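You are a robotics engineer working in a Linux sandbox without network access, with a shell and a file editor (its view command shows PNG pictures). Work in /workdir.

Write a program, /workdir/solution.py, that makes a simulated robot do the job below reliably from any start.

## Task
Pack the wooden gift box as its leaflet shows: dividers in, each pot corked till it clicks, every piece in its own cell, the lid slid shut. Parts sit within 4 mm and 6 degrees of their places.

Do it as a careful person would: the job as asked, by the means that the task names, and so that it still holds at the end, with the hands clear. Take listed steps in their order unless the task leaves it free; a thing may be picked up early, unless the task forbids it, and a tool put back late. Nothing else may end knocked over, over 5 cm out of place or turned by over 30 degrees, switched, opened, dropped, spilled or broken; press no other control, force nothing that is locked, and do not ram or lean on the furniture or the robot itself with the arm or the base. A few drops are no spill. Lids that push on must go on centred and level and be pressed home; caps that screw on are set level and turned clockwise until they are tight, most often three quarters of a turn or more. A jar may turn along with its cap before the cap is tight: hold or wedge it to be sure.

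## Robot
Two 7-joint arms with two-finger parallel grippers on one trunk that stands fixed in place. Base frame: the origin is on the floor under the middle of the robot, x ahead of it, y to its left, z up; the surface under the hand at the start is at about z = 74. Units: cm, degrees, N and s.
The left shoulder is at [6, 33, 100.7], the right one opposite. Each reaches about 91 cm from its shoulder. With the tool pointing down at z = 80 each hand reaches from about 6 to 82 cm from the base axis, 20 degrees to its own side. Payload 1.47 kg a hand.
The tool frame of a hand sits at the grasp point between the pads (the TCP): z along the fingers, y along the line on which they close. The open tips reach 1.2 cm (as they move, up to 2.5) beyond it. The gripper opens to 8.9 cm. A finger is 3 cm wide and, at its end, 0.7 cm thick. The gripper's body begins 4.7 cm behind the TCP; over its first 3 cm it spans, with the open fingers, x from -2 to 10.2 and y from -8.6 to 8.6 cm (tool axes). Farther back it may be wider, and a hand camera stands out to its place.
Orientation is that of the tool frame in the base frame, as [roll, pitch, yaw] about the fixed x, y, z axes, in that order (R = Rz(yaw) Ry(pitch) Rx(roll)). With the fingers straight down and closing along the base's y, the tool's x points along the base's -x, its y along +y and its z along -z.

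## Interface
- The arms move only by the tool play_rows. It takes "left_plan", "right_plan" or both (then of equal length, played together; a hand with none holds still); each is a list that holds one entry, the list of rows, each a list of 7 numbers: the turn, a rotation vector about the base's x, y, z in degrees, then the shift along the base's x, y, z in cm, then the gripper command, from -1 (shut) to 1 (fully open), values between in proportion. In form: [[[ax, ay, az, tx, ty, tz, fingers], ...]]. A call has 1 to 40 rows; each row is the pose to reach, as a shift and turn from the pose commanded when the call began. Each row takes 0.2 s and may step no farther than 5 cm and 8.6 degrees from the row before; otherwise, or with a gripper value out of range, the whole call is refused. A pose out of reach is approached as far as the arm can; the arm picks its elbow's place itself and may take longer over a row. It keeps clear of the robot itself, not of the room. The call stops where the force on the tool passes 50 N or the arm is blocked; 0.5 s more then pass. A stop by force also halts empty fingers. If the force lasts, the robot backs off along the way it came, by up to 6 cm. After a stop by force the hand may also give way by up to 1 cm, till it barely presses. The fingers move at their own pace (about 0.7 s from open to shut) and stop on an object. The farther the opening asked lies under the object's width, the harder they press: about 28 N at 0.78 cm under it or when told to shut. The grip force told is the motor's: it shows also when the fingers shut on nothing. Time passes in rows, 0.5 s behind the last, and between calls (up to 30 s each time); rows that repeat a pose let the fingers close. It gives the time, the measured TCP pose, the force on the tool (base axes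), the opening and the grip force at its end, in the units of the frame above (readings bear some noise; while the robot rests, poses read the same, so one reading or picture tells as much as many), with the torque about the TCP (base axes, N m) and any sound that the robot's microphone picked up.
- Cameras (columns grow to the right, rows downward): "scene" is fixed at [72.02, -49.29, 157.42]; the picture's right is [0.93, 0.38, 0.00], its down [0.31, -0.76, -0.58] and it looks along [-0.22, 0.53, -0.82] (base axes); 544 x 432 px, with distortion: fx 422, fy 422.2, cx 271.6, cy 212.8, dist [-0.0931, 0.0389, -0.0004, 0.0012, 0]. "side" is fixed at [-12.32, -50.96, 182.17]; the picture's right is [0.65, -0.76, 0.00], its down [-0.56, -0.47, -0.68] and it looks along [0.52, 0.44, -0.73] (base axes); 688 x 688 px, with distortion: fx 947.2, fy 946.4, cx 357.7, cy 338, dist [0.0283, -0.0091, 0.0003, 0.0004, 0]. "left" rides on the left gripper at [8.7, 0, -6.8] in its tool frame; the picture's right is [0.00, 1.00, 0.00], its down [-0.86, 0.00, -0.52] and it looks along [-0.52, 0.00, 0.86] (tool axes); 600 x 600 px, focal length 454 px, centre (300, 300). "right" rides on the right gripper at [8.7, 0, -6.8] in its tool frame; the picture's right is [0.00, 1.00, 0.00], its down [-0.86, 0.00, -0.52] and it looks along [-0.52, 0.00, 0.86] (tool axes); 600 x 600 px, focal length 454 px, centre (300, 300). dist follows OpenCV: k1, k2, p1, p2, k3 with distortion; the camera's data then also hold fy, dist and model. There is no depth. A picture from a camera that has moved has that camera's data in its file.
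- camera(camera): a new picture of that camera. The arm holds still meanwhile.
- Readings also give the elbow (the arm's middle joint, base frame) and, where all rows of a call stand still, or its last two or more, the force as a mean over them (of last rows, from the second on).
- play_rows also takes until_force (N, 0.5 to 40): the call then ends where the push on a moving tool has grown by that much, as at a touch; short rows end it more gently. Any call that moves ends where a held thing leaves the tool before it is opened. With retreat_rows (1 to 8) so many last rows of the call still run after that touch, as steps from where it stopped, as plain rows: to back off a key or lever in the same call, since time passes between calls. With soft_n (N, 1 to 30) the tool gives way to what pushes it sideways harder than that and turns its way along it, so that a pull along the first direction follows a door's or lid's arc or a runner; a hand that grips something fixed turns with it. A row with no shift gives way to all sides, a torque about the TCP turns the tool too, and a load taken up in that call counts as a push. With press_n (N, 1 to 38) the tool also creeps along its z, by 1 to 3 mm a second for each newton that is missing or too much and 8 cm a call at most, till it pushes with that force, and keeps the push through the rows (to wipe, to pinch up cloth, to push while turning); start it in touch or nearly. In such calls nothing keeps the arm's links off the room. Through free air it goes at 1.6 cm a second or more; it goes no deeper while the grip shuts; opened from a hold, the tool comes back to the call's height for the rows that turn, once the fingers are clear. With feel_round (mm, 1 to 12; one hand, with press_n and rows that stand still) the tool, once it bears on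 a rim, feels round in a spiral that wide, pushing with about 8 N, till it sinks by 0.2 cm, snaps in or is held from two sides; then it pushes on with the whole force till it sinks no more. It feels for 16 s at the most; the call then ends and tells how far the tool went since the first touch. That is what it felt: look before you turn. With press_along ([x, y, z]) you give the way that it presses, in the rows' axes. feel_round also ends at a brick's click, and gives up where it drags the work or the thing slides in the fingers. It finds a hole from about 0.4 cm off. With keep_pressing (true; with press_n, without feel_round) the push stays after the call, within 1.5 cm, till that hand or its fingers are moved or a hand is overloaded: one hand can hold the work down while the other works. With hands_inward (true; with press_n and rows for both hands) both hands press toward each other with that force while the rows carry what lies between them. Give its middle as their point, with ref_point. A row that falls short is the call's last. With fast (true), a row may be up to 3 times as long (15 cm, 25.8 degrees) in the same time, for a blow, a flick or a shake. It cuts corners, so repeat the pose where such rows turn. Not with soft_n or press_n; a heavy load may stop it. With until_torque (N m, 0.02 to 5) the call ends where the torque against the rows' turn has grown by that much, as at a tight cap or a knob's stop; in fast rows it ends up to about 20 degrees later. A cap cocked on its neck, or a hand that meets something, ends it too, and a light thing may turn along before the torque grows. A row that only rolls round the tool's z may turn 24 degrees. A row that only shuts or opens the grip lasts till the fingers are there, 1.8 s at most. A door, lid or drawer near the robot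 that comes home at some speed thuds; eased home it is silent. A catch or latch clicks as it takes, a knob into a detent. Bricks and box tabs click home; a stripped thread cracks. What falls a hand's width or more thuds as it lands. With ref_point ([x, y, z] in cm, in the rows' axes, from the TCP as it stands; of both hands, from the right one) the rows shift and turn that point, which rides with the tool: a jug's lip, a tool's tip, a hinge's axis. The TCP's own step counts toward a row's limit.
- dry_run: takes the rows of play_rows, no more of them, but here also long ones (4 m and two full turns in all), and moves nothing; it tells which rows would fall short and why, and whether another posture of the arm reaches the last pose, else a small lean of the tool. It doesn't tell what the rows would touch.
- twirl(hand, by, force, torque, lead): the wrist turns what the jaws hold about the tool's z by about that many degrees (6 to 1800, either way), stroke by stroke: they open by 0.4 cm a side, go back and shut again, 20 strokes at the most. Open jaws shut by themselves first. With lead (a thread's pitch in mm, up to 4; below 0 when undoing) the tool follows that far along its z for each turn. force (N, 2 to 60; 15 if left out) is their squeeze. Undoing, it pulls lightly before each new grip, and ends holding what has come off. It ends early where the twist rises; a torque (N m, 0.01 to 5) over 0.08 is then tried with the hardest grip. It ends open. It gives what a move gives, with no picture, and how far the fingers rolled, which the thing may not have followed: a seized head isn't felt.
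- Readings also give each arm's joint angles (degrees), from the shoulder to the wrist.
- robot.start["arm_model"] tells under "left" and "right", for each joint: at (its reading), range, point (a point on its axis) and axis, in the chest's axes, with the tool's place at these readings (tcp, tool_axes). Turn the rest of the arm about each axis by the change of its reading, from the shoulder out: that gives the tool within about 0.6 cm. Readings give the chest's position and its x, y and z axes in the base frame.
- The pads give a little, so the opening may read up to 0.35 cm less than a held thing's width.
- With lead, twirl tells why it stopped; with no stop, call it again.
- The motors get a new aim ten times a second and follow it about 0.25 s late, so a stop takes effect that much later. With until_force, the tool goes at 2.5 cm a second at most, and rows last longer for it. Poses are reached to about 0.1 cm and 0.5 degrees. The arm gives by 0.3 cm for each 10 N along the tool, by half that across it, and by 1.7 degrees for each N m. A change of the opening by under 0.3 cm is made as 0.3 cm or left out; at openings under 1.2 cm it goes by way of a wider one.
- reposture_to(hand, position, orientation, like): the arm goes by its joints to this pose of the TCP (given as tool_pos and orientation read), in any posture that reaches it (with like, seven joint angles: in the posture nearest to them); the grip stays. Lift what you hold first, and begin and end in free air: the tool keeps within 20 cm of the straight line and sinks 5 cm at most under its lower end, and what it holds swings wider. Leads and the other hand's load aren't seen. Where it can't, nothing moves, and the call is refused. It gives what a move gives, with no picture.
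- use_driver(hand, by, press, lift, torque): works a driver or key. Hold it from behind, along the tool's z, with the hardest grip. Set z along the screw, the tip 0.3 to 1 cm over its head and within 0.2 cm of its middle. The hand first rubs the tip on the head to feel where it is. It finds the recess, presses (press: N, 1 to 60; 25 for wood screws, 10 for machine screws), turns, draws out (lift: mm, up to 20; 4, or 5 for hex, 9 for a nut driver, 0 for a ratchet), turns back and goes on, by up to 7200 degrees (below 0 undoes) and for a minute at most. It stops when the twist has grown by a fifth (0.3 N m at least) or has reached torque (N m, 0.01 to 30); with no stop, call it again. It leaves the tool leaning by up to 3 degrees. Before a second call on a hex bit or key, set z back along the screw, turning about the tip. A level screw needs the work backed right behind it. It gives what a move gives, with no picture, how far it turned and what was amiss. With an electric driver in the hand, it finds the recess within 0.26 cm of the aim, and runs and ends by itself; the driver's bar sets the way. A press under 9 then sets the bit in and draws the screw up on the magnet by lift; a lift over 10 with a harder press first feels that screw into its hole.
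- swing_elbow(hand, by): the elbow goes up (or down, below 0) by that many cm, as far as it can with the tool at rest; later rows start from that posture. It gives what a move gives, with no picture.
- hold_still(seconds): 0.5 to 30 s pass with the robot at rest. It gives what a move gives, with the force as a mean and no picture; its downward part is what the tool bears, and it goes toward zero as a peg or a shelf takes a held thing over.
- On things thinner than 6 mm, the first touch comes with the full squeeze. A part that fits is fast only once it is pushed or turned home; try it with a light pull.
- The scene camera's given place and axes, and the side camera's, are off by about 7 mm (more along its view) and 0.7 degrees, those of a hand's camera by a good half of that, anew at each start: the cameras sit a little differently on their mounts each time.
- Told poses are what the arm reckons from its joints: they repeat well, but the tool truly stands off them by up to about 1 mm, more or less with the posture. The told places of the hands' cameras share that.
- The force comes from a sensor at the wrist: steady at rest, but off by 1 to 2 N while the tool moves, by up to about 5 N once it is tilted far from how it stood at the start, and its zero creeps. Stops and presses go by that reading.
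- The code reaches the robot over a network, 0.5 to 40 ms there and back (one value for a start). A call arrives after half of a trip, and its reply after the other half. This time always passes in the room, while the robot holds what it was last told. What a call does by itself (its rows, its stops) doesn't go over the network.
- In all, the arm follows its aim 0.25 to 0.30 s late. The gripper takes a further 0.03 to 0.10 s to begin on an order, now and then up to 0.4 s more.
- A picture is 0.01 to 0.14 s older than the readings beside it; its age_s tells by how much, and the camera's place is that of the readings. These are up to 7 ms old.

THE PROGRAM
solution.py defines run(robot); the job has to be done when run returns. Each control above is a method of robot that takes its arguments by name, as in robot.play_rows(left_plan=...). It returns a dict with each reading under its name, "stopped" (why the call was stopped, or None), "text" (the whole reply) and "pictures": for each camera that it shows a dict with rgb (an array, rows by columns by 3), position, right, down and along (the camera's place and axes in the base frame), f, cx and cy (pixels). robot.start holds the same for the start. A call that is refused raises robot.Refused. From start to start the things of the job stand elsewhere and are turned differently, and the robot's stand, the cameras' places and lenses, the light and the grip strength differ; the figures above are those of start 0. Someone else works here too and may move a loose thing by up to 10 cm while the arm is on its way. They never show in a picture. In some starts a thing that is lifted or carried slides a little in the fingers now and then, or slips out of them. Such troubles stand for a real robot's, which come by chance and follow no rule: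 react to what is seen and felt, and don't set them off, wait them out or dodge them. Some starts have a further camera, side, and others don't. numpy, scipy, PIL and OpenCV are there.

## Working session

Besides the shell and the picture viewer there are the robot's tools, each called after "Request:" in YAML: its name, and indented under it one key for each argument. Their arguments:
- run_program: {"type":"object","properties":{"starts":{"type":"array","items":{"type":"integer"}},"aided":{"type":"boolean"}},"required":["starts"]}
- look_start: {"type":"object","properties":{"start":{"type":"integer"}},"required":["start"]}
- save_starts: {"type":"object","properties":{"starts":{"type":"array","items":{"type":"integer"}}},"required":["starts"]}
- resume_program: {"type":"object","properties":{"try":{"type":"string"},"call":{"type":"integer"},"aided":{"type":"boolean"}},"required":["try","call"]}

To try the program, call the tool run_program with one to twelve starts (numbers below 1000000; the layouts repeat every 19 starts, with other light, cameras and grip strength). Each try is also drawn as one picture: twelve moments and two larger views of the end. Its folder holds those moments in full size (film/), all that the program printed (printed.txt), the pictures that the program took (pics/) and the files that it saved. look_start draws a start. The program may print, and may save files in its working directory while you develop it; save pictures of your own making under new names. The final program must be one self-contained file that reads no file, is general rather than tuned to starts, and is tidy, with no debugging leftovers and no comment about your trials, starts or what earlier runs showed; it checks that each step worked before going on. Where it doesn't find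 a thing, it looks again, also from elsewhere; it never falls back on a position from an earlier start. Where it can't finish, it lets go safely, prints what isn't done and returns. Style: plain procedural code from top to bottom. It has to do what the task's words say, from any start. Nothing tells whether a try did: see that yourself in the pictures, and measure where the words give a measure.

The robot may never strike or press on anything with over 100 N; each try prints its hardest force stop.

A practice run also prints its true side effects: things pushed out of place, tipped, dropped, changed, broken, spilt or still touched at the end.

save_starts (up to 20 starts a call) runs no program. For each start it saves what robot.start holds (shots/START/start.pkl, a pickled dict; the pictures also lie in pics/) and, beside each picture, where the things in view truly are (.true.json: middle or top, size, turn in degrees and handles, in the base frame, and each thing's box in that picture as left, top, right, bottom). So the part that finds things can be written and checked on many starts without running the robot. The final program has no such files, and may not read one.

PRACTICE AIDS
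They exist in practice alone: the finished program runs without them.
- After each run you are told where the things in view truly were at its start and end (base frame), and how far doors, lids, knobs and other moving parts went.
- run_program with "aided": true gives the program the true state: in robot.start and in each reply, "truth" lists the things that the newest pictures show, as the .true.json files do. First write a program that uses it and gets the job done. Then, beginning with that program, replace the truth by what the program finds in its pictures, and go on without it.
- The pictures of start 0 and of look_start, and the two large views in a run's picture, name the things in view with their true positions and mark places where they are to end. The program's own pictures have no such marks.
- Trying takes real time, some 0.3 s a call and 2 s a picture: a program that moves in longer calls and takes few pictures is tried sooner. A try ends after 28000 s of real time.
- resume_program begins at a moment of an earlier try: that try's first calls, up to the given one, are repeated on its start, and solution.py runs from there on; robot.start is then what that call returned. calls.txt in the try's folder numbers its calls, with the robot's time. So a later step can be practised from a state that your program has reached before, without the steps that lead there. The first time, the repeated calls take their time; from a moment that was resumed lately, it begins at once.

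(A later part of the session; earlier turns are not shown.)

```bash
cd /workdir && cat src/e_world.py
```

```text
# ---------------------------------------------------------------- looking at the table

def snap(hand):
    return STATE['robot'].camera(camera=hand)['pictures'][hand], tool_pose(hand), width_of(hand)


def view_of(hand, shot, margin=4):
    """The view in a shot, with the fingers and what they hold blanked out."""
    view, load = make_view(*shot, STATE['lens'][hand]), STATE['held'].get(hand)
    blank_fingers(view, margin)
    if load and load['name'] == 'lid':
        pose = view['tool'] @ inverse(load['grip'])
        for xs, ys in (((-8.4, -7.5), (-5.5, 5.5)), ((5.9, 8.4), (-5.5, 5.5)),
                       ((-8.4, 8.4), (4.5, 5.5)), ((-8.4, 8.4), (-5.5, -4.5))):
            blank(view, apply(pose, block(xs, ys, (-0.6, 0.35))), 3)
        blank(view, apply(pose, SHAPES['lid']['parts'][1][0]))
    elif load:
        blank_shape(view, SHAPES[load['shape']], view['tool'] @ inverse(load['grip']), 10)
    return view


def look(hand):
    return view_of(hand, snap(hand))


def tour(hand, poses):
    """A shot from each of these high poses."""
    park(other(hand))
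    shots = []
    for pose in poses:
        with contextlib.suppress(Trouble):
            swing_to(hand, pose)
        if hand in free_hands():
            STATE['opening'][hand] = OPEN
        play(hand, [tool_pose(hand)])
        shots.append(snap(hand))
    return shots


def overview_poses(hand, shift):
    """Poses at which the camera looks straight down on this hand's half of the table."""
    places = np.array([(41, 32), (61, 31), (61, 7), (41, 8)]) + shift
    return [pointing_down((x, y * SIDE[hand], TABLE + 33), 180, -31) for x, y in places]


def poses_round(hand, point, height=21):
    """Poses that show a point from four sides, as near to it as the arm reaches."""
    away = from_shoulder(hand, point)
    place = point[:2] - away / np.linalg.norm(away) * max(2, np.linalg.norm(away) - 63)
    return [pointing_down((*place, TABLE + height), heading(away) + roll) for roll in (30, 110, 190, 280)]


def views_from(hand, poses):
    return [view_of(hand, shot) for shot in tour(hand, poses)]


def overview(shift=(0, 0)):
    return [view for hand in SIDE for view in views_from(hand, overview_poses(hand, shift))]


def calibrate_cameras():
    """Find the box, and from four sides of it the true mounts of both cameras. Returns all views taken."""
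    for shift in ((0, 0), (3, -4), (-5, 5)):
        shots = {}
        for hand in SIDE:
            shots[hand] = tour(hand, overview_poses(hand, shift))
            STATE['lens'][hand] = {'mount': np.eye(4), 'table': table_colour([shot[0] for shot in shots[hand]])}
        found = find([view_of(hand, shot, 25) for hand in SIDE for shot in shots[hand]], 'box')
        shares = []
        for hand in ('right', 'left') if found else ():
            box = found[0][0]
            shots[hand] += tour(hand, poses_round(hand, box[:3, 3]))
            views = [view_of(hand, shot, 25) for shot in shots[hand]]
            views = best_views(views[:4], SHAPES['box'], box, 2) + views[4:]
            mount, box, met = max((calibrate(views, box @ frame(yaw=flip)) for flip in (0, 180)), key=lambda c: c[2])
            STATE['lens'][hand]['mount'] = mount
            shares.append(met)
        if shares and min(shares) > 0.5:
            STATE['calibrated'] = True
            return [view_of(hand, shot) for hand in SIDE for shot in shots[hand]]
    raise Trouble('the box was not seen well enough to set up the cameras')


def put(name, shape, pose):
    STATE['things'][name] = {'shape': shape, 'pose': pose}


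def known(name):
    if name not in STATE['things']:
        raise Trouble(f'the {name} was not found')
    return STATE['things'][name]


def pose_of(name):
    return known(name)['pose']


def shape_of(name):
    return SHAPES[known(name)['shape']]


def kind_of(name):
    return known(name)['shape'].split()[-1]


def stands_round(name):
    """Whether the thing is round and stands on one of its ends, so that its turn does not matter."""
    return STATE['things'][name]['shape'] in ROUND and abs(pose_of(name)[2, 2]) > 0.999


def doubt(name, why):
    """Forget the place of a thing, so that it is looked for closely. Returns the trouble to raise."""
    if name != 'box':
        STATE['last'][name] = STATE['things'].pop(name)['pose'][:3, 3]
    return Trouble(why)


def solids(name):
    """The convex bodies of a thing; those of the box are its floor, its walls and what is packed in it."""
    bodies = BOX_WALLS + STATE['contents'] if name == 'box' else [points for points, _ in shape_of(name)['parts']]
    return [apply(pose_of(name), points) for points in bodies]


def within(name, point):
    low, high = bounds(shape_of(name))
    return (abs(apply(inverse(pose_of(name)), point) - (low + high) / 2) < (high - low) / 2 + 0.01).all()


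def wanted():
    """The names and shapes of all that should lie about: what is neither packed nor held nor set in a pot."""
    shapes = {'box': 'box', 'stand': 'rack', **{name: name.split()[-2] for name in DIVIDERS}, 'lid': 'lid',
              **{name: name.replace(' pot', ' corked') if name in STATE['corked'] else name for name in CELLS},
              **{f'cork {k + 1}': 'cork' for k in range(len(POTS))}}
    gone = [*STATE['packed'], *STATE['corked'].values(), *(load['name'] for load in STATE['held'].values())]
    return {name: shape for name, shape in shapes.items() if name not in gone}


def missing():
    return [name for name in wanted() if name not in STATE['things']]


def copies(views):
    return [{**view, 'shown': view['shown'].copy()} for view in views]


def note_best(name, found):
    """Note the first of these fits that is good and does not lie within another thing."""
    for pose, score in found:
        if score > 0.45 and not any(within(thing, pose[:3, 3] + 0.2 * UP) for thing in STATE['things']):
            return put(name, wanted()[name], pose)


def note_large_things(views, former):
    """Note the box, the lid, and the rack, which is fixed and at first holds the dividers."""
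    if 'box' in missing():
        note_best('box', find(views, 'box', 3, [former['box']['pose']] if 'box' in former else []))
    if missing() == ['lid'] and all(name in STATE['packed'] for name in CELLS):
        pose, score = lid_in_grooves(views)
        if score > 0.4:
            put('lid', 'lid', pose)
    for view in views if 'box' in STATE['things'] else ():
        blank_shape(view, SHAPES['box'], pose_of('box'), 3)
    if 'stand' in missing():
        note_best('stand', find(views, 'rack', 8))
        for name, y in SLOTS.items() if 'stand' in STATE['things'] else ():
            put('stand', 'stand', pose_of('stand'))
            put(name, wanted()[name], pose_of('stand') @ frame((0, y, 0.4)))
    if 'lid' in missing():
        note_best('lid', find(views, 'lid'))


def lid_in_grooves(views):
    """The best fit of the lid anywhere along the grooves."""
    box, shape = pose_of('box'), SHAPES['lid']
    near, along = best_views(views, shape, box), np.r_[0, 0, 0, box[:3, 0]][None]
    return max((fit(near, shape, box @ frame((x, 0, BOX_SILL)), along) for x in np.arange(0.5, LID_OUT, 1.5)),
               key=lambda found: found[1])


def note_round_things(views, former):
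    """Note the round things: at first wherever they stand, later only those that are still where they were."""
    fits = {}
    for name in [name for name in missing() if wanted()[name] in ROUND]:
        shape = wanted()[name]
        if not former:
            fits[shape] = fits.get(shape) or find(views, shape, 12 if shape == 'cork' else 3)
            note_best(name, fits[shape])
        elif name in former:
            near = best_views(views, SHAPES[shape], former[name]['pose'])
            note_best(name, [judge(near, SHAPES[shape], former[name]['pose'], on_table(0.5))])
            STATE['last'][name] = former[name]['pose'][:3, 3]


def past_others(views, point, own=None):
    """The views with all that stands in front of the point blanked out, but for the thing that is looked at."""
    views = copies(views)
    for view, name in itertools.product(views, STATE['things']):
        for points in solids(name) if name != own else ():
            blank_front(view, points, point)
    return views


def nearest_hand(point):
    """The hand that is to look at a point: the nearest of the free ones that get there, else the nearest of all."""
    ranges = {hand: np.linalg.norm(from_shoulder(hand, point)) for hand in SIDE}
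    return min([hand for hand in free_hands() if ranges[hand] < 68] or SIDE, key=ranges.get)


def look_closely(point):
    """Views of a place from four sides."""
    hand = nearest_hand(point)
    return past_others(views_from(hand, poses_round(hand, point, HIGH - TABLE)), point)


def without_known(views, *shown):
    """The views with all known things blanked out, but for the named ones."""
    views = copies(views)
    for view, name in itertools.product(views, STATE['things']):
        if name not in shown:
            blank_shape(view, shape_of(name), pose_of(name))
    return views


def note_tumbled(name, point):
    """Look closely for a round thing that lies anyhow near the point. Returns whether it is there."""
    shape = SHAPES[wanted()[name]]
    pose, score = fit_tumbled(look_closely(point), shape, point, axis_turns())
    others = [points.mean(axis=0) for thing in STATE['things'] for points in solids(thing)]
    if score > 0.48 and all(np.linalg.norm(apply(pose, middle_of(shape)) - place) > 1.2 for place in others):
        put(name, wanted()[name], settled(shape, pose))
    return name in STATE['things']


def note_in_box(name):
    """Look for a round thing in the box. A glossy pot mirrors the wood there, so in a cell its edges have to do."""
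    shape, box = SHAPES[wanted()[name]], pose_of('box')
    views = views_from(nearest_hand(box[:3, 3]), poses_round(nearest_hand(box[:3, 3]), box[:3, 3]))
    cells = [box @ frame((*CELLS[piece], BOX_FLOOR)) for piece in CELLS if piece not in STATE['packed']]
    fits = [fit(past_others(views, cell[:3, 3] + 3 * UP), shape, cell, on_table(0.4)) for cell in cells]
    pose, score = max(fits, key=lambda found: found[1], default=(None, 0))
    points = blobs(without_known(views, 'box'), shape['parts'][0][1], 12)
    points = [point for point in points if distance(frame(point), box) < 13 and not any(
        np.linalg.norm(apply(box, (*CELLS[piece], 0))[:2] - point[:2]) < 1.5 and point[2] < TABLE + 6
        for piece in CELLS if piece in STATE['packed'])]
    if any(note_tumbled(name, point) for point in points[:2]):
        return True
    if score > 0.27:
        put(name, wanted()[name], pose)
    return name in STATE['things']


def seek_round(views, name):
    """Try the places where the colour of a round thing shows, and the box; first those near where it was lost."""
    colour, lost_at = SHAPES[wanted()[name]]['parts'][0][1], STATE['last'].get(name)
    open_pots = [thing for thing in STATE['things'] if colour == 'cork' and kind_of(thing) == 'pot']
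    places = [(point, False) for point in blobs(without_known(views, *open_pots), colour, 4)]
    places += [(pose_of('box')[:3, 3], True)] if 'box' in STATE['things'] else []
    if lost_at is not None:
        places.sort(key=lambda place: np.linalg.norm((place[0] - lost_at)[:2]))
    for point, boxed in places:
        if note_in_box(name) if boxed else note_tumbled(name, point):
            return


def note_divider(views, name, pose):
    """Note a divider that was measured as a flat plate: by its notches which way round it is, and if it stands."""
    kind = wanted()[name]
    ways = [pose @ frame((0, 0, 0.15)) @ turn @ frame((0, 0, -0.15)) for turn in (frame(), frame(roll=180))]
    pose = max(ways, key=lambda way: notch_contrast(views, kind, way @ LAID))
    if tilt(pose @ LAID) < 20:
        put(name, kind, levelled(kind, pose @ LAID))
    else:
        pose = pose if pose[2, 2] > 0 else pose @ frame((0, 0, 0.3), pitch=180)
        put(name, kind + ' flat', levelled(kind + ' flat', pose))


def rough_poses(views, name, shape, count):
    """Where the lid or a divider may lie, at any height, and where a divider may stand on its edge."""
    standing = candidates(without_known(views), wanted()[name], count) if name in DIVIDERS else []
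    return raised_candidates(without_known(views, 'box', 'stand'), shape, count) + [
        pose for pose, merit in standing if merit > 0.45]


def fits_near(views, name, shape, point):
    """Fits of a divider or the lid to what shows near the point; it may lie on other things or lean on them."""
    if name == 'lid':
        slopes = lattice((0, 180), (0, -17, 17, -34, 34), (0, -22, 22, -44, 44))
    else:
        slopes = lattice([0], (0, -14, 14, -30, 30, -48, 48), range(0, 180, 20))
        views = copies(views)
        for view, points in itertools.product(views, STATE['contents']):
            blank(view, apply(pose_of('box'), points), 2)
    roughs = [pose for pose in rough_poses(views, name, shape, 8) if distance(pose, frame(point)) < 11][:3]
    if name in SLOTS and 'stand' in STATE['things'] and distance(pose_of('stand'), frame(point)) < 9:
        roughs.append(pose_of('stand') @ frame((0, SLOTS[name], 2)))
    return [fit_tumbled(views, SHAPES[shape], apply(rough, middle_of(SHAPES[shape])),
                        [frame(yaw=heading(rough[:3, 0])) @ frame((0, 0, 0), *slope) for slope in slopes])
            for rough in roughs]


def seek_flat(views, name, least):
    """Look closely for a divider or the lid where its colour shows and at the box and the rack, nearest first."""
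    shape, found = 'lid' if name == 'lid' else wanted()[name] + ' flat', []
    places = [pose[:3, 3] for pose in rough_poses(views, name, shape, 4)]
    places += [pose_of(thing)[:3, 3] + 3 * UP for thing in STATE['things'] if thing in ('box', 'stand')]
    ranges = [np.linalg.norm((place - STATE['last'].get(name, place))[:2]) for place in places]
    for k in np.argsort(ranges, kind='stable'):
        if ranges[k] < 35 and all(score < 0.64 for _, score, _ in found):
            near = look_closely(places[k])
            found += [(pose, score, near) for pose, score in fits_near(near, name, shape, places[k])]
    pose, score, near = max(found, key=lambda entry: entry[1], default=(None, 0, None))
    if score > least and name == 'lid':
        put(name, shape, levelled(shape, pose))
    elif score > least:
        note_divider(near, name, pose)


def note_clutter(views):
    """A height map of all else: what is not bare table counts as 5 cm high, and what stands at its back slopes up.

    Patches that lie wholly beside known things are their shadows. Before the table's edge there is room for the
    hands, but none to put things.
    """
    bare, seen = from_above(views, 'table', 0)
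    apart = cv2.dilate(footprints(STATE['things']), disc(9)) == 0
    clutter = (bare <= 0.3 * seen) & ((seen > 0) | apart)
    clutter = cv2.morphologyEx(clutter.astype(np.uint8), cv2.MORPH_OPEN, disc(1))
    clutter = ndimage.binary_propagation((clutter > 0) & apart, mask=clutter > 0).astype(np.uint8)
    behind = clutter[::-1].cumsum(axis=0)[::-1] / np.arange(len(clutter), 0, -1)[:, None]
    back = ((behind > 0.9) & (clutter > 0) & (seen > 0)).astype(np.uint8)
    back = cv2.morphologyEx(back, cv2.MORPH_OPEN, np.ones((3, 20), np.uint8))
    slope = cv2.dilate(np.minimum(1.4 * CELL * back.cumsum(axis=0), 27), np.ones((1, 5), np.uint8))
    STATE['clutter'] = np.maximum(5.0 * clutter, slope).astype(np.float32)
    STATE['clutter'][:np.argmax((clutter == 0).mean(axis=1) > 0.4) + 1] = 0.01


def survey():
    """Note where everything is; where something is missing, look from close by and from other places as well."""
    views, former = overview() if STATE['calibrated'] else calibrate_cameras(), STATE['things']
    STATE['things'] = {name: former[name] for name in ('stand', *DIVIDERS) if name in former}
    for shift in ((4, -8), (-7, 8), None):
        rest = copies(views)
        note_large_things(rest, former)
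        note_round_things(rest, former)
        for name in missing() if former or shift is None else ():
            if wanted()[name] in ROUND:
                seek_round(views, name)
            elif name not in ('box', 'stand'):
                seek_flat(views, name, 0.52 if shift else 0.42)
        if not missing() or shift is None:
            break
        views += overview(shift)
    note_clutter(without_known(views))


# ---------------------------------------------------------------- free room

# Pairs of a margin to the sides, in cells of the grid, and one to the top.
MARGINS = ((0, 0.1), (1, 0.25), (2, 0.5), (3, 0.9), (5, 1.4))


def footprint(points):
    """The height of the convex body round these points, on the grid."""
    layer = np.zeros(GRID.shape[:2], np.float32)
    corners = ((points[:, :2] - GRID[0, 0])[:, ::-1] / CELL * 16).round().astype(np.int32)
    return cv2.fillConvexPoly(layer, cv2.convexHull(corners), float(points[:, 2].max() - TABLE), shift=4)


def footprints(names):
    """A height map of these things."""
    layers = [footprint(points) for name in names for points in solids(name)]
    return np.max([np.zeros(GRID.shape[:2], np.float32), *layers], axis=0)


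def obstacles(*without):
    """Height maps of all but the named things, grown sideways and upwards by each of the margins."""
    tops = np.maximum(STATE['clutter'], footprints(name for name in STATE['things'] if name not in without))
    grown = [cv2.dilate(tops, disc(cells)) for cells, _ in MARGINS]
    return np.array([layer + over * (layer > 0) for layer, (_, over) in zip(grown, MARGINS)])


def values_at(maps, points):
    i, j = np.clip(((points[:, :2] - GRID[0, 0]) / CELL).round().astype(int), 0, np.array(GRID.shape[:2]) - 1).T
    return maps[..., i, j]


def overlap(maps, points):
    """For each margin, how far each point lies under the map."""
    return values_at(maps, points) - (points[:, 2] - TABLE)


def room(maps, points):
    """How clear the points are: above 0 they touch nothing, and each further 1 is a wider margin kept."""
    hit = (overlap(maps, points) > 0).mean(axis=1)
    return (hit == 0).sum() - hit.mean()


def hand_points(opening):
    """Points on the lower and outer sides of the gripper and its camera, in the tool's axes."""
    rungs = ((0, 0), (0.7, 0), (1.4, 0.75), (1.9, 3.2), (3.0, 4.6), (4.2, 6.0))
    fingers = [(x, side * (opening / 2 + out), tip(opening) - back)
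               for x in (-1.5, 0, 1.5) for side in (1, -1) for out, back in rungs]
    return np.vstack([fingers, lattice(np.linspace(-2, 10.2, 10), np.linspace(-5, 5, 9), [-4.7]),
                      lattice(np.linspace(-4, 11.5, 7), np.linspace(-5.5, 5.5, 5), [-7.7, -11, -14]),
                      lattice((-4.5, 0, 4.5), (-4.5, 0, 4.5), (-17, -20, -23, -26))])


def body_points(shape):
    low, high = bounds(shape)
    return lattice(*(np.linspace(low[k], high[k], int((high[k] - low[k]) / 1.2) + 2) for k in (0, 1)),
                   (low[2], high[2]))


def free_places(shape, pose, blocked, margin):
    """Poses on the table at which the shape is clear of the blocked cells by the margin, nearest to the pose first."""
    corners, turn, places = body_points(SHAPES[shape]), heading(pose[:3, 0]), []
    size = int((np.hypot(corners[:, 0], corners[:, 1]).max() + margin) / CELL) + 2
    for yaw in [turn] if shape in ROUND else range(0, 360, 15):
        shadow = np.zeros((2 * size + 1, 2 * size + 1), np.uint8)
        outline = (apply(frame(yaw=yaw), corners)[:, 1::-1] / CELL + size).round().astype(np.int32)
        cv2.fillConvexPoly(shadow, cv2.convexHull(outline), 1)
        shadow = cv2.dilate(shadow, disc(round(margin / CELL))).astype(np.float32)
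        for x, y in GRID[::4, ::4][cv2.filter2D(blocked.astype(np.float32), -1, shadow)[::4, ::4] < 0.5]:
            places.append((np.hypot(x - pose[0, 3], y - pose[1, 3]) + abs(wrap(yaw - turn)) / 12, x, y, yaw))
    return (frame((x, y, TABLE), yaw) for _, x, y, yaw in sorted(places))
```

```bash
cd /workdir && cat src/f_hand.py
```

```text
# ---------------------------------------------------------------- taking, carrying and setting down

# Room that is left under a load, as it may have slid down in the fingers.
SLIDE = 2.2


def grips(name, leans=(0,)):
    """The ways to hold a thing: tool poses in its own axes, each with the width between the fingers."""
    kind = name if name == 'lid' else kind_of(name)
    tips, width = GRIPS[kind]
    places = {'long': [(0, 0)], 'short': [(0, 0)], 'lid': [(HANDLE, 0)], 'box': [(0, 5.6), (0, -5.6)]}
    if kind == 'flat':
        half, leans = bounds(shape_of(name))[1][0], (0,)
        places[kind] = [(end * (half - inset), 0) for end in (1, -1) for inset in (2.4, 0.8)]
    yaws = (90, 270) if kind == 'lid' else (0, 180) if kind in places else range(0, 360, 10)
    ways = [(place, yaw, width) for place in places.get(kind, [(0, 0)]) for yaw in yaws]
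    if kind == 'lid' and len(leans) > 1:
        ways += [((HANDLE, 0), yaw, 5.0) for yaw in (0, 180)]
    found = []
    for (place, yaw, width), lean in itertools.product(ways, leans):
        lowest = tips if not lean else max(0.3, tips - 0.7) + 1.45 * np.sin(np.radians(abs(lean)))
        found.append((pointing_down((*place, lowest), yaw, lean) @ frame((0, 0, -tip(width))), width))
    return found


def turn_grips(name):
    """The ways to hold a round thing from any side, as it lies: the pads reach its axis but stay within its outline."""
    found, yaws, leans = [], range(0, 360, 15), range(-165, 181, 15)
    for (width, low, high), yaw, lean in itertools.product(BANDS[kind_of(name)], yaws, leans):
        sin, cos = abs(np.sin(np.radians(lean))), abs(np.cos(np.radians(lean)))
        if low if abs(lean) <= 90 else high:
            depth = np.sign(lean) * min(0.8 * sin, width / 2 - 0.25 - 1.45 * cos)
            height = low + 1.45 * sin if abs(lean) <= 90 else high - 1.45 * sin
            grip = frame(yaw=yaw) @ pointing_down((depth, 0, height), 0, lean) @ frame((0, 0, -tip(width)))
            found.append((grip, width))
    return [(grip, width) for grip, width in found if is_level(pose_of(name) @ grip)]


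def is_level(tool):
    """Whether the hand comes from above and its fingers close about level."""
    return tilt(tool) > 114 and abs(tool[2, 1]) < 0.3


def is_in_box(tool):
    return 'box' in STATE['things'] and within('box', tool[:3, 3] + 2.3 * tool[:3, 2])


def opening_for(width, tool):
    """How wide the fingers open to get round this width."""
    extra = 1.3 if width < 1.7 else 0.9 if is_in_box(tool) else 1.1 if width == DIVIDER_HEIGHT else 2.0
    return width and min(OPEN, width + extra)


def clearance(hand, tool, width, maps):
    """The room that the opened hand has at this pose; below 0 it touches something or is out of reach."""
    points = hand_points(opening_for(width, tool))
    closing = lattice((-1.5, 0, 1.5), (-width / 2 - 0.1, width / 2 + 0.1), [tip(width)])
    return room(maps, apply(tool, np.vstack([points, closing]))) if reaches(hand, tool) else -np.inf


def rank(hand, tool, width, maps):
    """How good it is to bring the opened hand to this pose: its room, less for a lean or a strained arm."""
    clear = clearance(hand, tool, width, maps)
    ease = min(abs(wrap(wrist_roll(hand, tool))), 100) / 300 + min(slack(hand, tool), 8) / 24
    return clear / (1 + (180 - tilt(tool)) / 25) + 0.1 * ease if clear > 0 else clear


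def best_grip(hand, name, ways=None):
    """The best of the ways to hold the thing where it is, as (rank, tool pose in its axes, width)."""
    maps = obstacles(name)
    ranked = [(rank(hand, pose_of(name) @ grip, width, maps), grip, width)
              for grip, width in (grips(name) if ways is None else ways)]
    return max(ranked, key=lambda entry: entry[0], default=(-np.inf, None, None))


def travel(hand, target):
    """Up as far as the way needs, across, and down to the target."""
    start, load = tool_pose(hand), STATE['held'].get(hand)
    if not load and (distance(start, target) > 12 or len(line(hand, start, target)) > 8):
        swing_to(hand, raised(target, HIGH))
        return go(hand, target)
    points = hand_points(width_of(hand))
    if load:
        points = np.vstack([points, apply(inverse(load['grip']), body_points(SHAPES[load['shape']])) + (0, 0, 1.2)])
    maps, plans = np.maximum(obstacles()[3:4], 1.0), []
    middle = (start[:3, 3] + target[:3, 3]) / 2
    for pull in (0, 8, 16):
        inward = from_shoulder(hand, middle) * pull / np.linalg.norm(from_shoulder(hand, middle))
        turns = [shifted(pose, (*(middle[:2] - inward - pose[:2, 3]), 0)) for pose in (start, target) if pull]
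        stops = [start, *turns, target]
        way = [pose for a, b in zip(stops, stops[1:]) for pose in line(hand, a, b, 1.0)]
        height = max(pose[2, 3] + max(0, overlap(maps, apply(pose, points)).max()) for pose in [start] + way)
        if all(slack(hand, raised(pose, height)) > -1.2 for pose in way):
            plans.append((height + pull / 4, height, stops))
    if not plans:
        raise Trouble(f'there is no free way for the {hand} hand')
    _, height, stops = min(plans, key=lambda plan: plan[0])
    stops = [start] + [raised(pose, height) for pose in stops]
    way = [pose for a, b in zip(stops, stops[1:]) for pose in line(hand, a, b, 2.0 if load else 4.0)]
    if play(hand, way + way[-1:]):
        raise Trouble(f'the {hand} hand was stopped on its way')
    go(hand, target)


def check_place(views, name, span=1.2, least=0.42):
    """Note the pose that a thing has in these views. Returns by how much that has changed."""
    old = pose_of(name)
    views = views if name == 'box' or old[2, 3] > TABLE + 6 else past_others(views, solids(name)[0].mean(axis=0), name)
    pose, score = fit(views, shape_of(name), old, on_table(span, 0 if stands_round(name) else 3 * span))
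    if score < least:
        raise doubt(name, f'the {name} is not where it was')
    STATE['things'][name]['pose'] = pose
    step = step_between(old, pose)
    return np.linalg.norm(step[3:]) + abs(step[2]) / 8


def hover_over(hand, name, pose_for, least=0.42):
    """Go to the pose that belongs to the thing's pose, and follow the thing until it is seen to stay put."""
    for _ in range(5):
        travel(hand, pose_for(pose_of(name)))
        if check_place([look(hand)], name, least=least) < 0.35:
            return go(hand, pose_for(pose_of(name)))
    raise doubt(name, f'the {name} does not stay put')


def look_aslant(hand, name, hover):
    """A divider is edge-on to the camera of the hand that takes it, so it is measured with the hand turned."""
    views = []
    for pose in (pose_of(name) @ hover @ frame((0, 0, -3), turn) for turn in (45, -45)):
        if reaches(hand, pose):
            travel(hand, raised(pose, TABLE + 13))
            views.append(look(hand))
    check_place(views, name, 0.6, 0.3)
    travel(hand, pose_of(name) @ hover)


def reach_for(hand, name, grip, width):
    """Look at the thing and bring the open fingers round it."""
    tool, top = pose_of(name) @ grip, heights(shape_of(name), pose_of(name))[1]
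    in_box = name not in ('box', 'lid') and is_in_box(tool)
    top = max(top, BOX_TOP - 1.5) if in_box else top
    clear = TABLE + top + (3.0 if name in ('lid', 'box') else 2.2) - apply(tool, (0, 0, tip(width)))[2]
    hover = grip @ frame((0, 0, clear / tool[2, 2]))
    rise(hand, TABLE + top + 4)
    set_fingers(hand, opening_for(width, tool))
    if in_box or tilt(pose_of(name)) > 0.1:
        travel(hand, pose_of(name) @ hover)
    elif kind_of(name) in LENGTH:
        look_aslant(hand, name, hover)
    else:
        hover_over(hand, name, lambda pose: pose @ hover)
    if feel(hand, pose_of(name) @ grip, stride=0.5) > (0.85 if in_box else 0.4):
        raise doubt(name, f'the fingers met something on the way down to the {name}')
    if kind_of(name) == 'flat':
        feel(hand, tool_pose(hand) @ frame((0, 0, 0.6)), 4, 0.2)
        go(hand, tool_pose(hand) @ frame((0, 0, -0.17)))
    upright = stands_round(name) and tilt(pose_of(name)) < 0.1
    if upright and not in_box and check_place([look(hand)], name, 0.8, 0.3) > 0.5:
        raise doubt(name, f'the {name} is not between the fingers')


def take(hand, name, grip, width):
    """Grip the thing in the given way, and note how it sits in the hand."""
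    park(other(hand))
    reach_for(hand, name, grip, width)
    set_fingers(hand, 0)
    if abs(width_of(hand) - width) > min(0.3, width / 2):
        raise doubt(name, f'the fingers did not close on the {name}')
    seat, planned = inverse(tool_pose(hand)) @ pose_of(name), inverse(grip)
    seat[1, 3] = planned[1, 3]
    if not stands_round(name):
        seat[:3, :3] = planned[:3, :3]
    STATE['held'][hand] = {'name': name, 'shape': STATE['things'].pop(name)['shape'], 'grip': inverse(seat),
                           'width': width_of(hand)}


def holding_at(hand, pose):
    """The tool pose that puts the held thing at this pose."""
    return pose @ STATE['held'][hand]['grip']


def load_pose(hand):
    return tool_pose(hand) @ inverse(STATE['held'][hand]['grip'])


def reseat(hand, rest):
    """Touch the held thing down on a level rest. If it has slid in the fingers, grip it anew as it stands there."""
    load, target = STATE['held'][hand], holding_at(hand, rest)
    for _ in range(4):
        early = feel(hand, shifted(target, -0.5 * UP), 10, 0.2) - 0.5
        if not -0.3 < early < SLIDE:
            break
        if early < 0.17:
            return rise(hand, target[2, 3] + 1.2, 0.6)
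        set_fingers(hand, max(1.3, load['width'] + 0.8))
        go(hand, target, 0.4)
        set_fingers(hand, 0)
        rise(hand, target[2, 3] + SLIDE, 0.6)
    raise Trouble(f"the {load['name']} does not sit right in the fingers")


def let_go(hand, by=1.6):
    """Open the fingers by so much and draw them straight back."""
    pose, place, load = tool_pose(hand), load_pose(hand), STATE['held'].pop(hand)
    put(load['name'], load['shape'], place)
    set_fingers(hand, min(OPEN, load['width'] + by))
    play(hand, line(hand, pose, pose @ frame((0, 0, -5.5)), 1.5))


def set_down(hand, pose):
    """Carry the held thing to this pose on the table and leave it there."""
    name = STATE['held'][hand]['name']
    travel(hand, holding_at(hand, shifted(pose, SLIDE * UP)))
    if feel(hand, holding_at(hand, shifted(pose, -0.3 * UP)), 5, 0.2) > SLIDE:
        raise Trouble(f'the {name} met something before it reached the table')
    let_go(hand)
    STATE['things'][name]['pose'] = pose


def set_aside(hand):
    """Put what the hand holds on the nearest free place."""
    load, maps = STATE['held'][hand], obstacles()
    near = load_pose(hand)
    near[:2, 3] = 50, 12 * SIDE[hand]
    park(other(hand))
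    for pose in free_places(load['shape'], near, maps[0] > 0, 2.0):
        if reaches(hand, holding_at(hand, pose), 3) and rank(hand, holding_at(hand, pose), load['width'], maps) > 3:
            return set_down(hand, pose)
    raise Trouble(f"there is no free place for the {load['name']}")


def shift_thing(name, suits, reserved=False):
    """Move a thing, with whichever hand reaches it, to the nearest free place that suits."""
    maps, source = obstacles(name), pose_of(name)
    ways = [(rank(hand, source @ grip, width, maps), hand, grip, width)
            for hand in free_hands() for grip, width in grips(name, (0, -18, -32))]
    ways = sorted((way for way in ways if way[0] > -np.inf), key=lambda way: -way[0])
    ways = [way for way in ways if way[0] > min(ways[0][0] - 1, 1)]
    for pose in free_places(STATE['things'][name]['shape'], source, (maps[0] > 0) | reserved, 2.0) if ways else ():
        if suits(pose, maps):
            for _, hand, grip, width in ways:
                if rank(hand, pose @ grip, width, maps) > 1:
                    take(hand, name, grip, width)
                    return set_down(hand, pose)
    raise Trouble(f'there is no way to move the {name} to a better place')


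def within_grasp(hands, ways):
    """A test for places at which one of the hands can take a thing easily in one of the ways."""
    return lambda pose, maps: any(reaches(hand, pose @ grip, 3) and rank(hand, pose @ grip, width, maps) > 2
                                  for hand in hands for grip, width in ways[::1 + len(ways) // 10])


def bring_near(name, hand, ways=None):
    """See to it that this hand can take the thing in one of the ways. Returns the best way."""
    ways = grips(name) if ways is None else ways
    if best_grip(hand, name, ways)[0] == -np.inf:
        shift_thing(name, within_grasp([hand], ways))
    return best_grip(hand, name, ways)[1:]


def loose_things(*without):
    """The cells of each thing that could be moved out of the way."""
    return {name: footprints([name]) > 0 for name in STATE['things']
            if name not in ('box', 'stand', *DIVIDERS, *without)}


def ways_out(name, ways):
    """Shifts that take a thing past all that is fixed to where it can be gripped, the best first.

    Each comes with the cells that it needs and the loose things there.
    """
    loose, outline = loose_things(name), apply(pose_of(name), body_points(shape_of(name))) + 0.2 * UP
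    maps, found = obstacles(name, *loose), []
    space = ndimage.distance_transform_edt(maps[0] < max(0, heights(shape_of(name), pose_of(name))[0]) + 0.3) * CELL
    for length, yaw in itertools.product((3, 5, 8, 12, 16, 21), range(0, 360, 15)):
        shift = apply(frame(yaw=yaw), (length, 0, 0))
        hits = [(overlap(maps[0], outline + shift * part / 8) > 0).sum() for part in range(9)]
        if max(hits) <= hits[0] + 1:
            tools = [(shifted(pose_of(name) @ grip, shift), width) for grip, width in ways[::1 + len(ways) // 20]]
            clear, tool, width = max(((clearance(hand, *way, maps), *way) for hand in SIDE for way in tools),
                                     key=lambda entry: entry[0])
            fingers = apply(tool, hand_points(width + 2)[:36]) if clear > 0 else outline
            cells = (footprint(np.vstack([outline, outline + shift])) > 0) | (footprint(fingers) > 0)
            cells = cv2.dilate(cells.astype(np.uint8), disc(1)) > 0
            names = [thing for thing in loose if (cells & loose[thing]).any()]
            merit = 4 * (clear > 1) + values_at(space, outline + shift).clip(0, 7).mean() / 2 - len(names) - length / 10
            found.append((merit, shift, cells, names))
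    return [way[1:] for way in sorted(found, key=lambda way: -way[0])]


def draw_clear(name, ways):
    """Bear on a thing that the fingers cannot get round, and draw it clear. Returns the trouble to raise."""
    ends = [0] if known(name)['shape'] in ROUND else np.linspace(-1, 1, 5) * (bounds(shape_of(name))[1][0] - 1.5)
    touches = [(hand, pointing_down(spot, yaw, lean) @ frame((-lean / 18, 0, -tip(0))))
               for spot in apply(pose_of(name), middle_of(shape_of(name)) + lattice(ends, [0], [0]))
               for hand in free_hands() for yaw in range(0, 360, 15) for lean in (0, -20)]
    for shift, cells, names in ways_out(name, ways)[:30]:
        maps = obstacles(name, *names)
        ranked = [(min(rank(hand, shifted(tool, shift * part / 4), 0, maps) for part in range(5)), hand, tool)
                  for hand, tool in touches if clearance(hand, tool, 0, maps) > 0]
        ranked = [(min(merit, 3) - 2 * tool[2, 3] - 20 * tool[2, 2], hand, tool)
                  for merit, hand, tool in ranked if merit > 0]
        if ranked:
            _, hand, tool = max(ranked, key=lambda entry: entry[0])
            for thing in names:
                shift_thing(thing, within_grasp(SIDE, grips(thing)), cells)
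            park(other(hand))
            set_fingers(hand, 0)
            travel(hand, shifted(tool, 4 * UP))
            feel(hand, shifted(tool, -0.5 * UP), 4, 0.3)
            start = tool_pose(hand)
            play(hand, [start] * 4 + line(hand, start, shifted(start, shift), 1.1), press_n=7, press_along=[0, 0, -1])
            STATE['things'][name]['pose'] = shifted(pose_of(name), shift)
            return doubt(name, f'the {name} had to be drawn clear')
    return doubt(name, f'the fingers cannot get at the {name}')


def resting_pose(name, hand, grip, width, slope):
    """A free place at which this hand can leave a round thing on its foot (slope 0), side (90) or head, or None."""
    shape = known(name)['shape']
    spin = (90 if slope == 90 and grip[2, 0] < 0 else 270) - heading(grip[:3, 1])
    rest = frame(pitch=slope) @ frame(-middle_of(SHAPES[shape]), spin)
    rest = shifted(rest, -(heights(SHAPES[shape], rest)[0] + TABLE) * UP)
    if not is_level(rest @ grip) or apply(rest @ grip, hand_points(width))[:, 2].min() < 0.1:
        return None
    maps, near = obstacles(name), (pose_of(name) + frame((46, 20 * SIDE[hand], TABLE))) / 2
    next_grip = [pointing_down((reach, 0, 3.1), 180, 30) for reach in (0.5, 3.5) if slope]
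    places = list(free_places(shape, near, maps[0] > 0, 2.5))[:400]
    for least, place, turn in itertools.product((3, 1), places, (0, 35, -35, 70, -70)):
        place = frame(place[:3, 3], heading(from_shoulder(hand, place[:3, 3])) + turn)
        tools = [place @ tool for tool in (rest @ grip, *next_grip)]
        if all(reaches(hand, tool, 3) and clearance(hand, tool, width, maps) > least for tool in tools):
            return place @ rest


def plan_turn(name):
    """The hand, grip, width and resting pose that bring a fallen round thing nearest to its foot, or None."""
    maps, least = obstacles(name), -0.3 if is_in_box(pose_of(name) @ pointing_down((0, 0, 2), 0)) else -0.06
    ways = [(clearance(hand, pose_of(name) @ grip, width, maps), hand, grip, width)
            for hand in free_hands() for grip, width in turn_grips(name)]
    by_lean = {(hand, width, *grip[2, :3].round(2)): (clear, hand, grip, width)
               for clear, hand, grip, width in sorted(ways, key=lambda way: way[0]) if clear > least}
    ways = [(*way, slope) for way in by_lean.values() for slope in (0, 90, 180)]
    for _, hand, grip, width, slope in sorted(ways, key=lambda way: way[4] / 60 - min(way[0], 3) - way[0] / 9):
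        pose = resting_pose(name, hand, grip, width, slope)
        if pose is not None:
            return hand, grip, width, pose


def stand_up(name):
    """Bring a round thing that has fallen over back onto its foot, in stages where the hand cannot lean enough."""
    for _ in range(5):
        if tilt(pose_of(name)) < 1:
            return
        plan = plan_turn(name)
        if not plan:
            raise draw_clear(name, turn_grips(name))
        hand, grip, width, pose = plan
        take(hand, name, grip, width)
        set_down(hand, pose)
        point = apply(pose, middle_of(shape_of(name)))
        trouble = doubt(name, f'the {name} is not where it was put')
        if not note_tumbled(name, point):
            raise trouble
    raise Trouble(f'the {name} could not be stood up')


def hand_over(giver):
    """Pass a divider, held by its edges, to the other hand, which takes it by its faces. Both hands lean outwards."""
    taker, load = other(giver), STATE['held'][giver]
    kind, by_edges = load['shape'].split()[0], inverse(LAID) @ load['grip']
    middle = frame((44, 0, HIGH), roll=-45 * SIDE[taker]) @ frame((0, 0, -DIVIDER_HEIGHT / 2))
    pose = min((middle, middle @ frame(yaw=180)), key=lambda pose: (pose @ by_edges)[2, 2])
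    tips, width = GRIPS[kind]
    place = (-2.1 * np.sign(by_edges[0, 3]) * (kind == 'short'), 0, tips + tip(width))
    by_faces = max((pointing_down(place, yaw) for yaw in (0, 180)), key=lambda grip: (pose @ grip)[0, 0])
    swing_to(giver, pose @ by_edges)
    go(giver, pose @ by_edges)
    set_fingers(taker, width + 2.0)
    swing_to(taker, pose @ by_faces @ frame((0, 0, -8)))
    go(taker, tool_pose(giver) @ inverse(by_edges) @ by_faces)
    set_fingers(taker, 0)
    if abs(width_of(taker) - width) > width / 2:
        raise Trouble(f"the {taker} hand did not get hold of the {load['name']}")
    let_go(giver)
    del STATE['things'][load['name']]
    STATE['held'][taker] = {**load, 'shape': kind, 'grip': by_faces, 'width': width_of(taker)}
    park(giver)
    swing_to(taker, pointing_down((44, 8 * SIDE[taker], HIGH + 3), 180))
```

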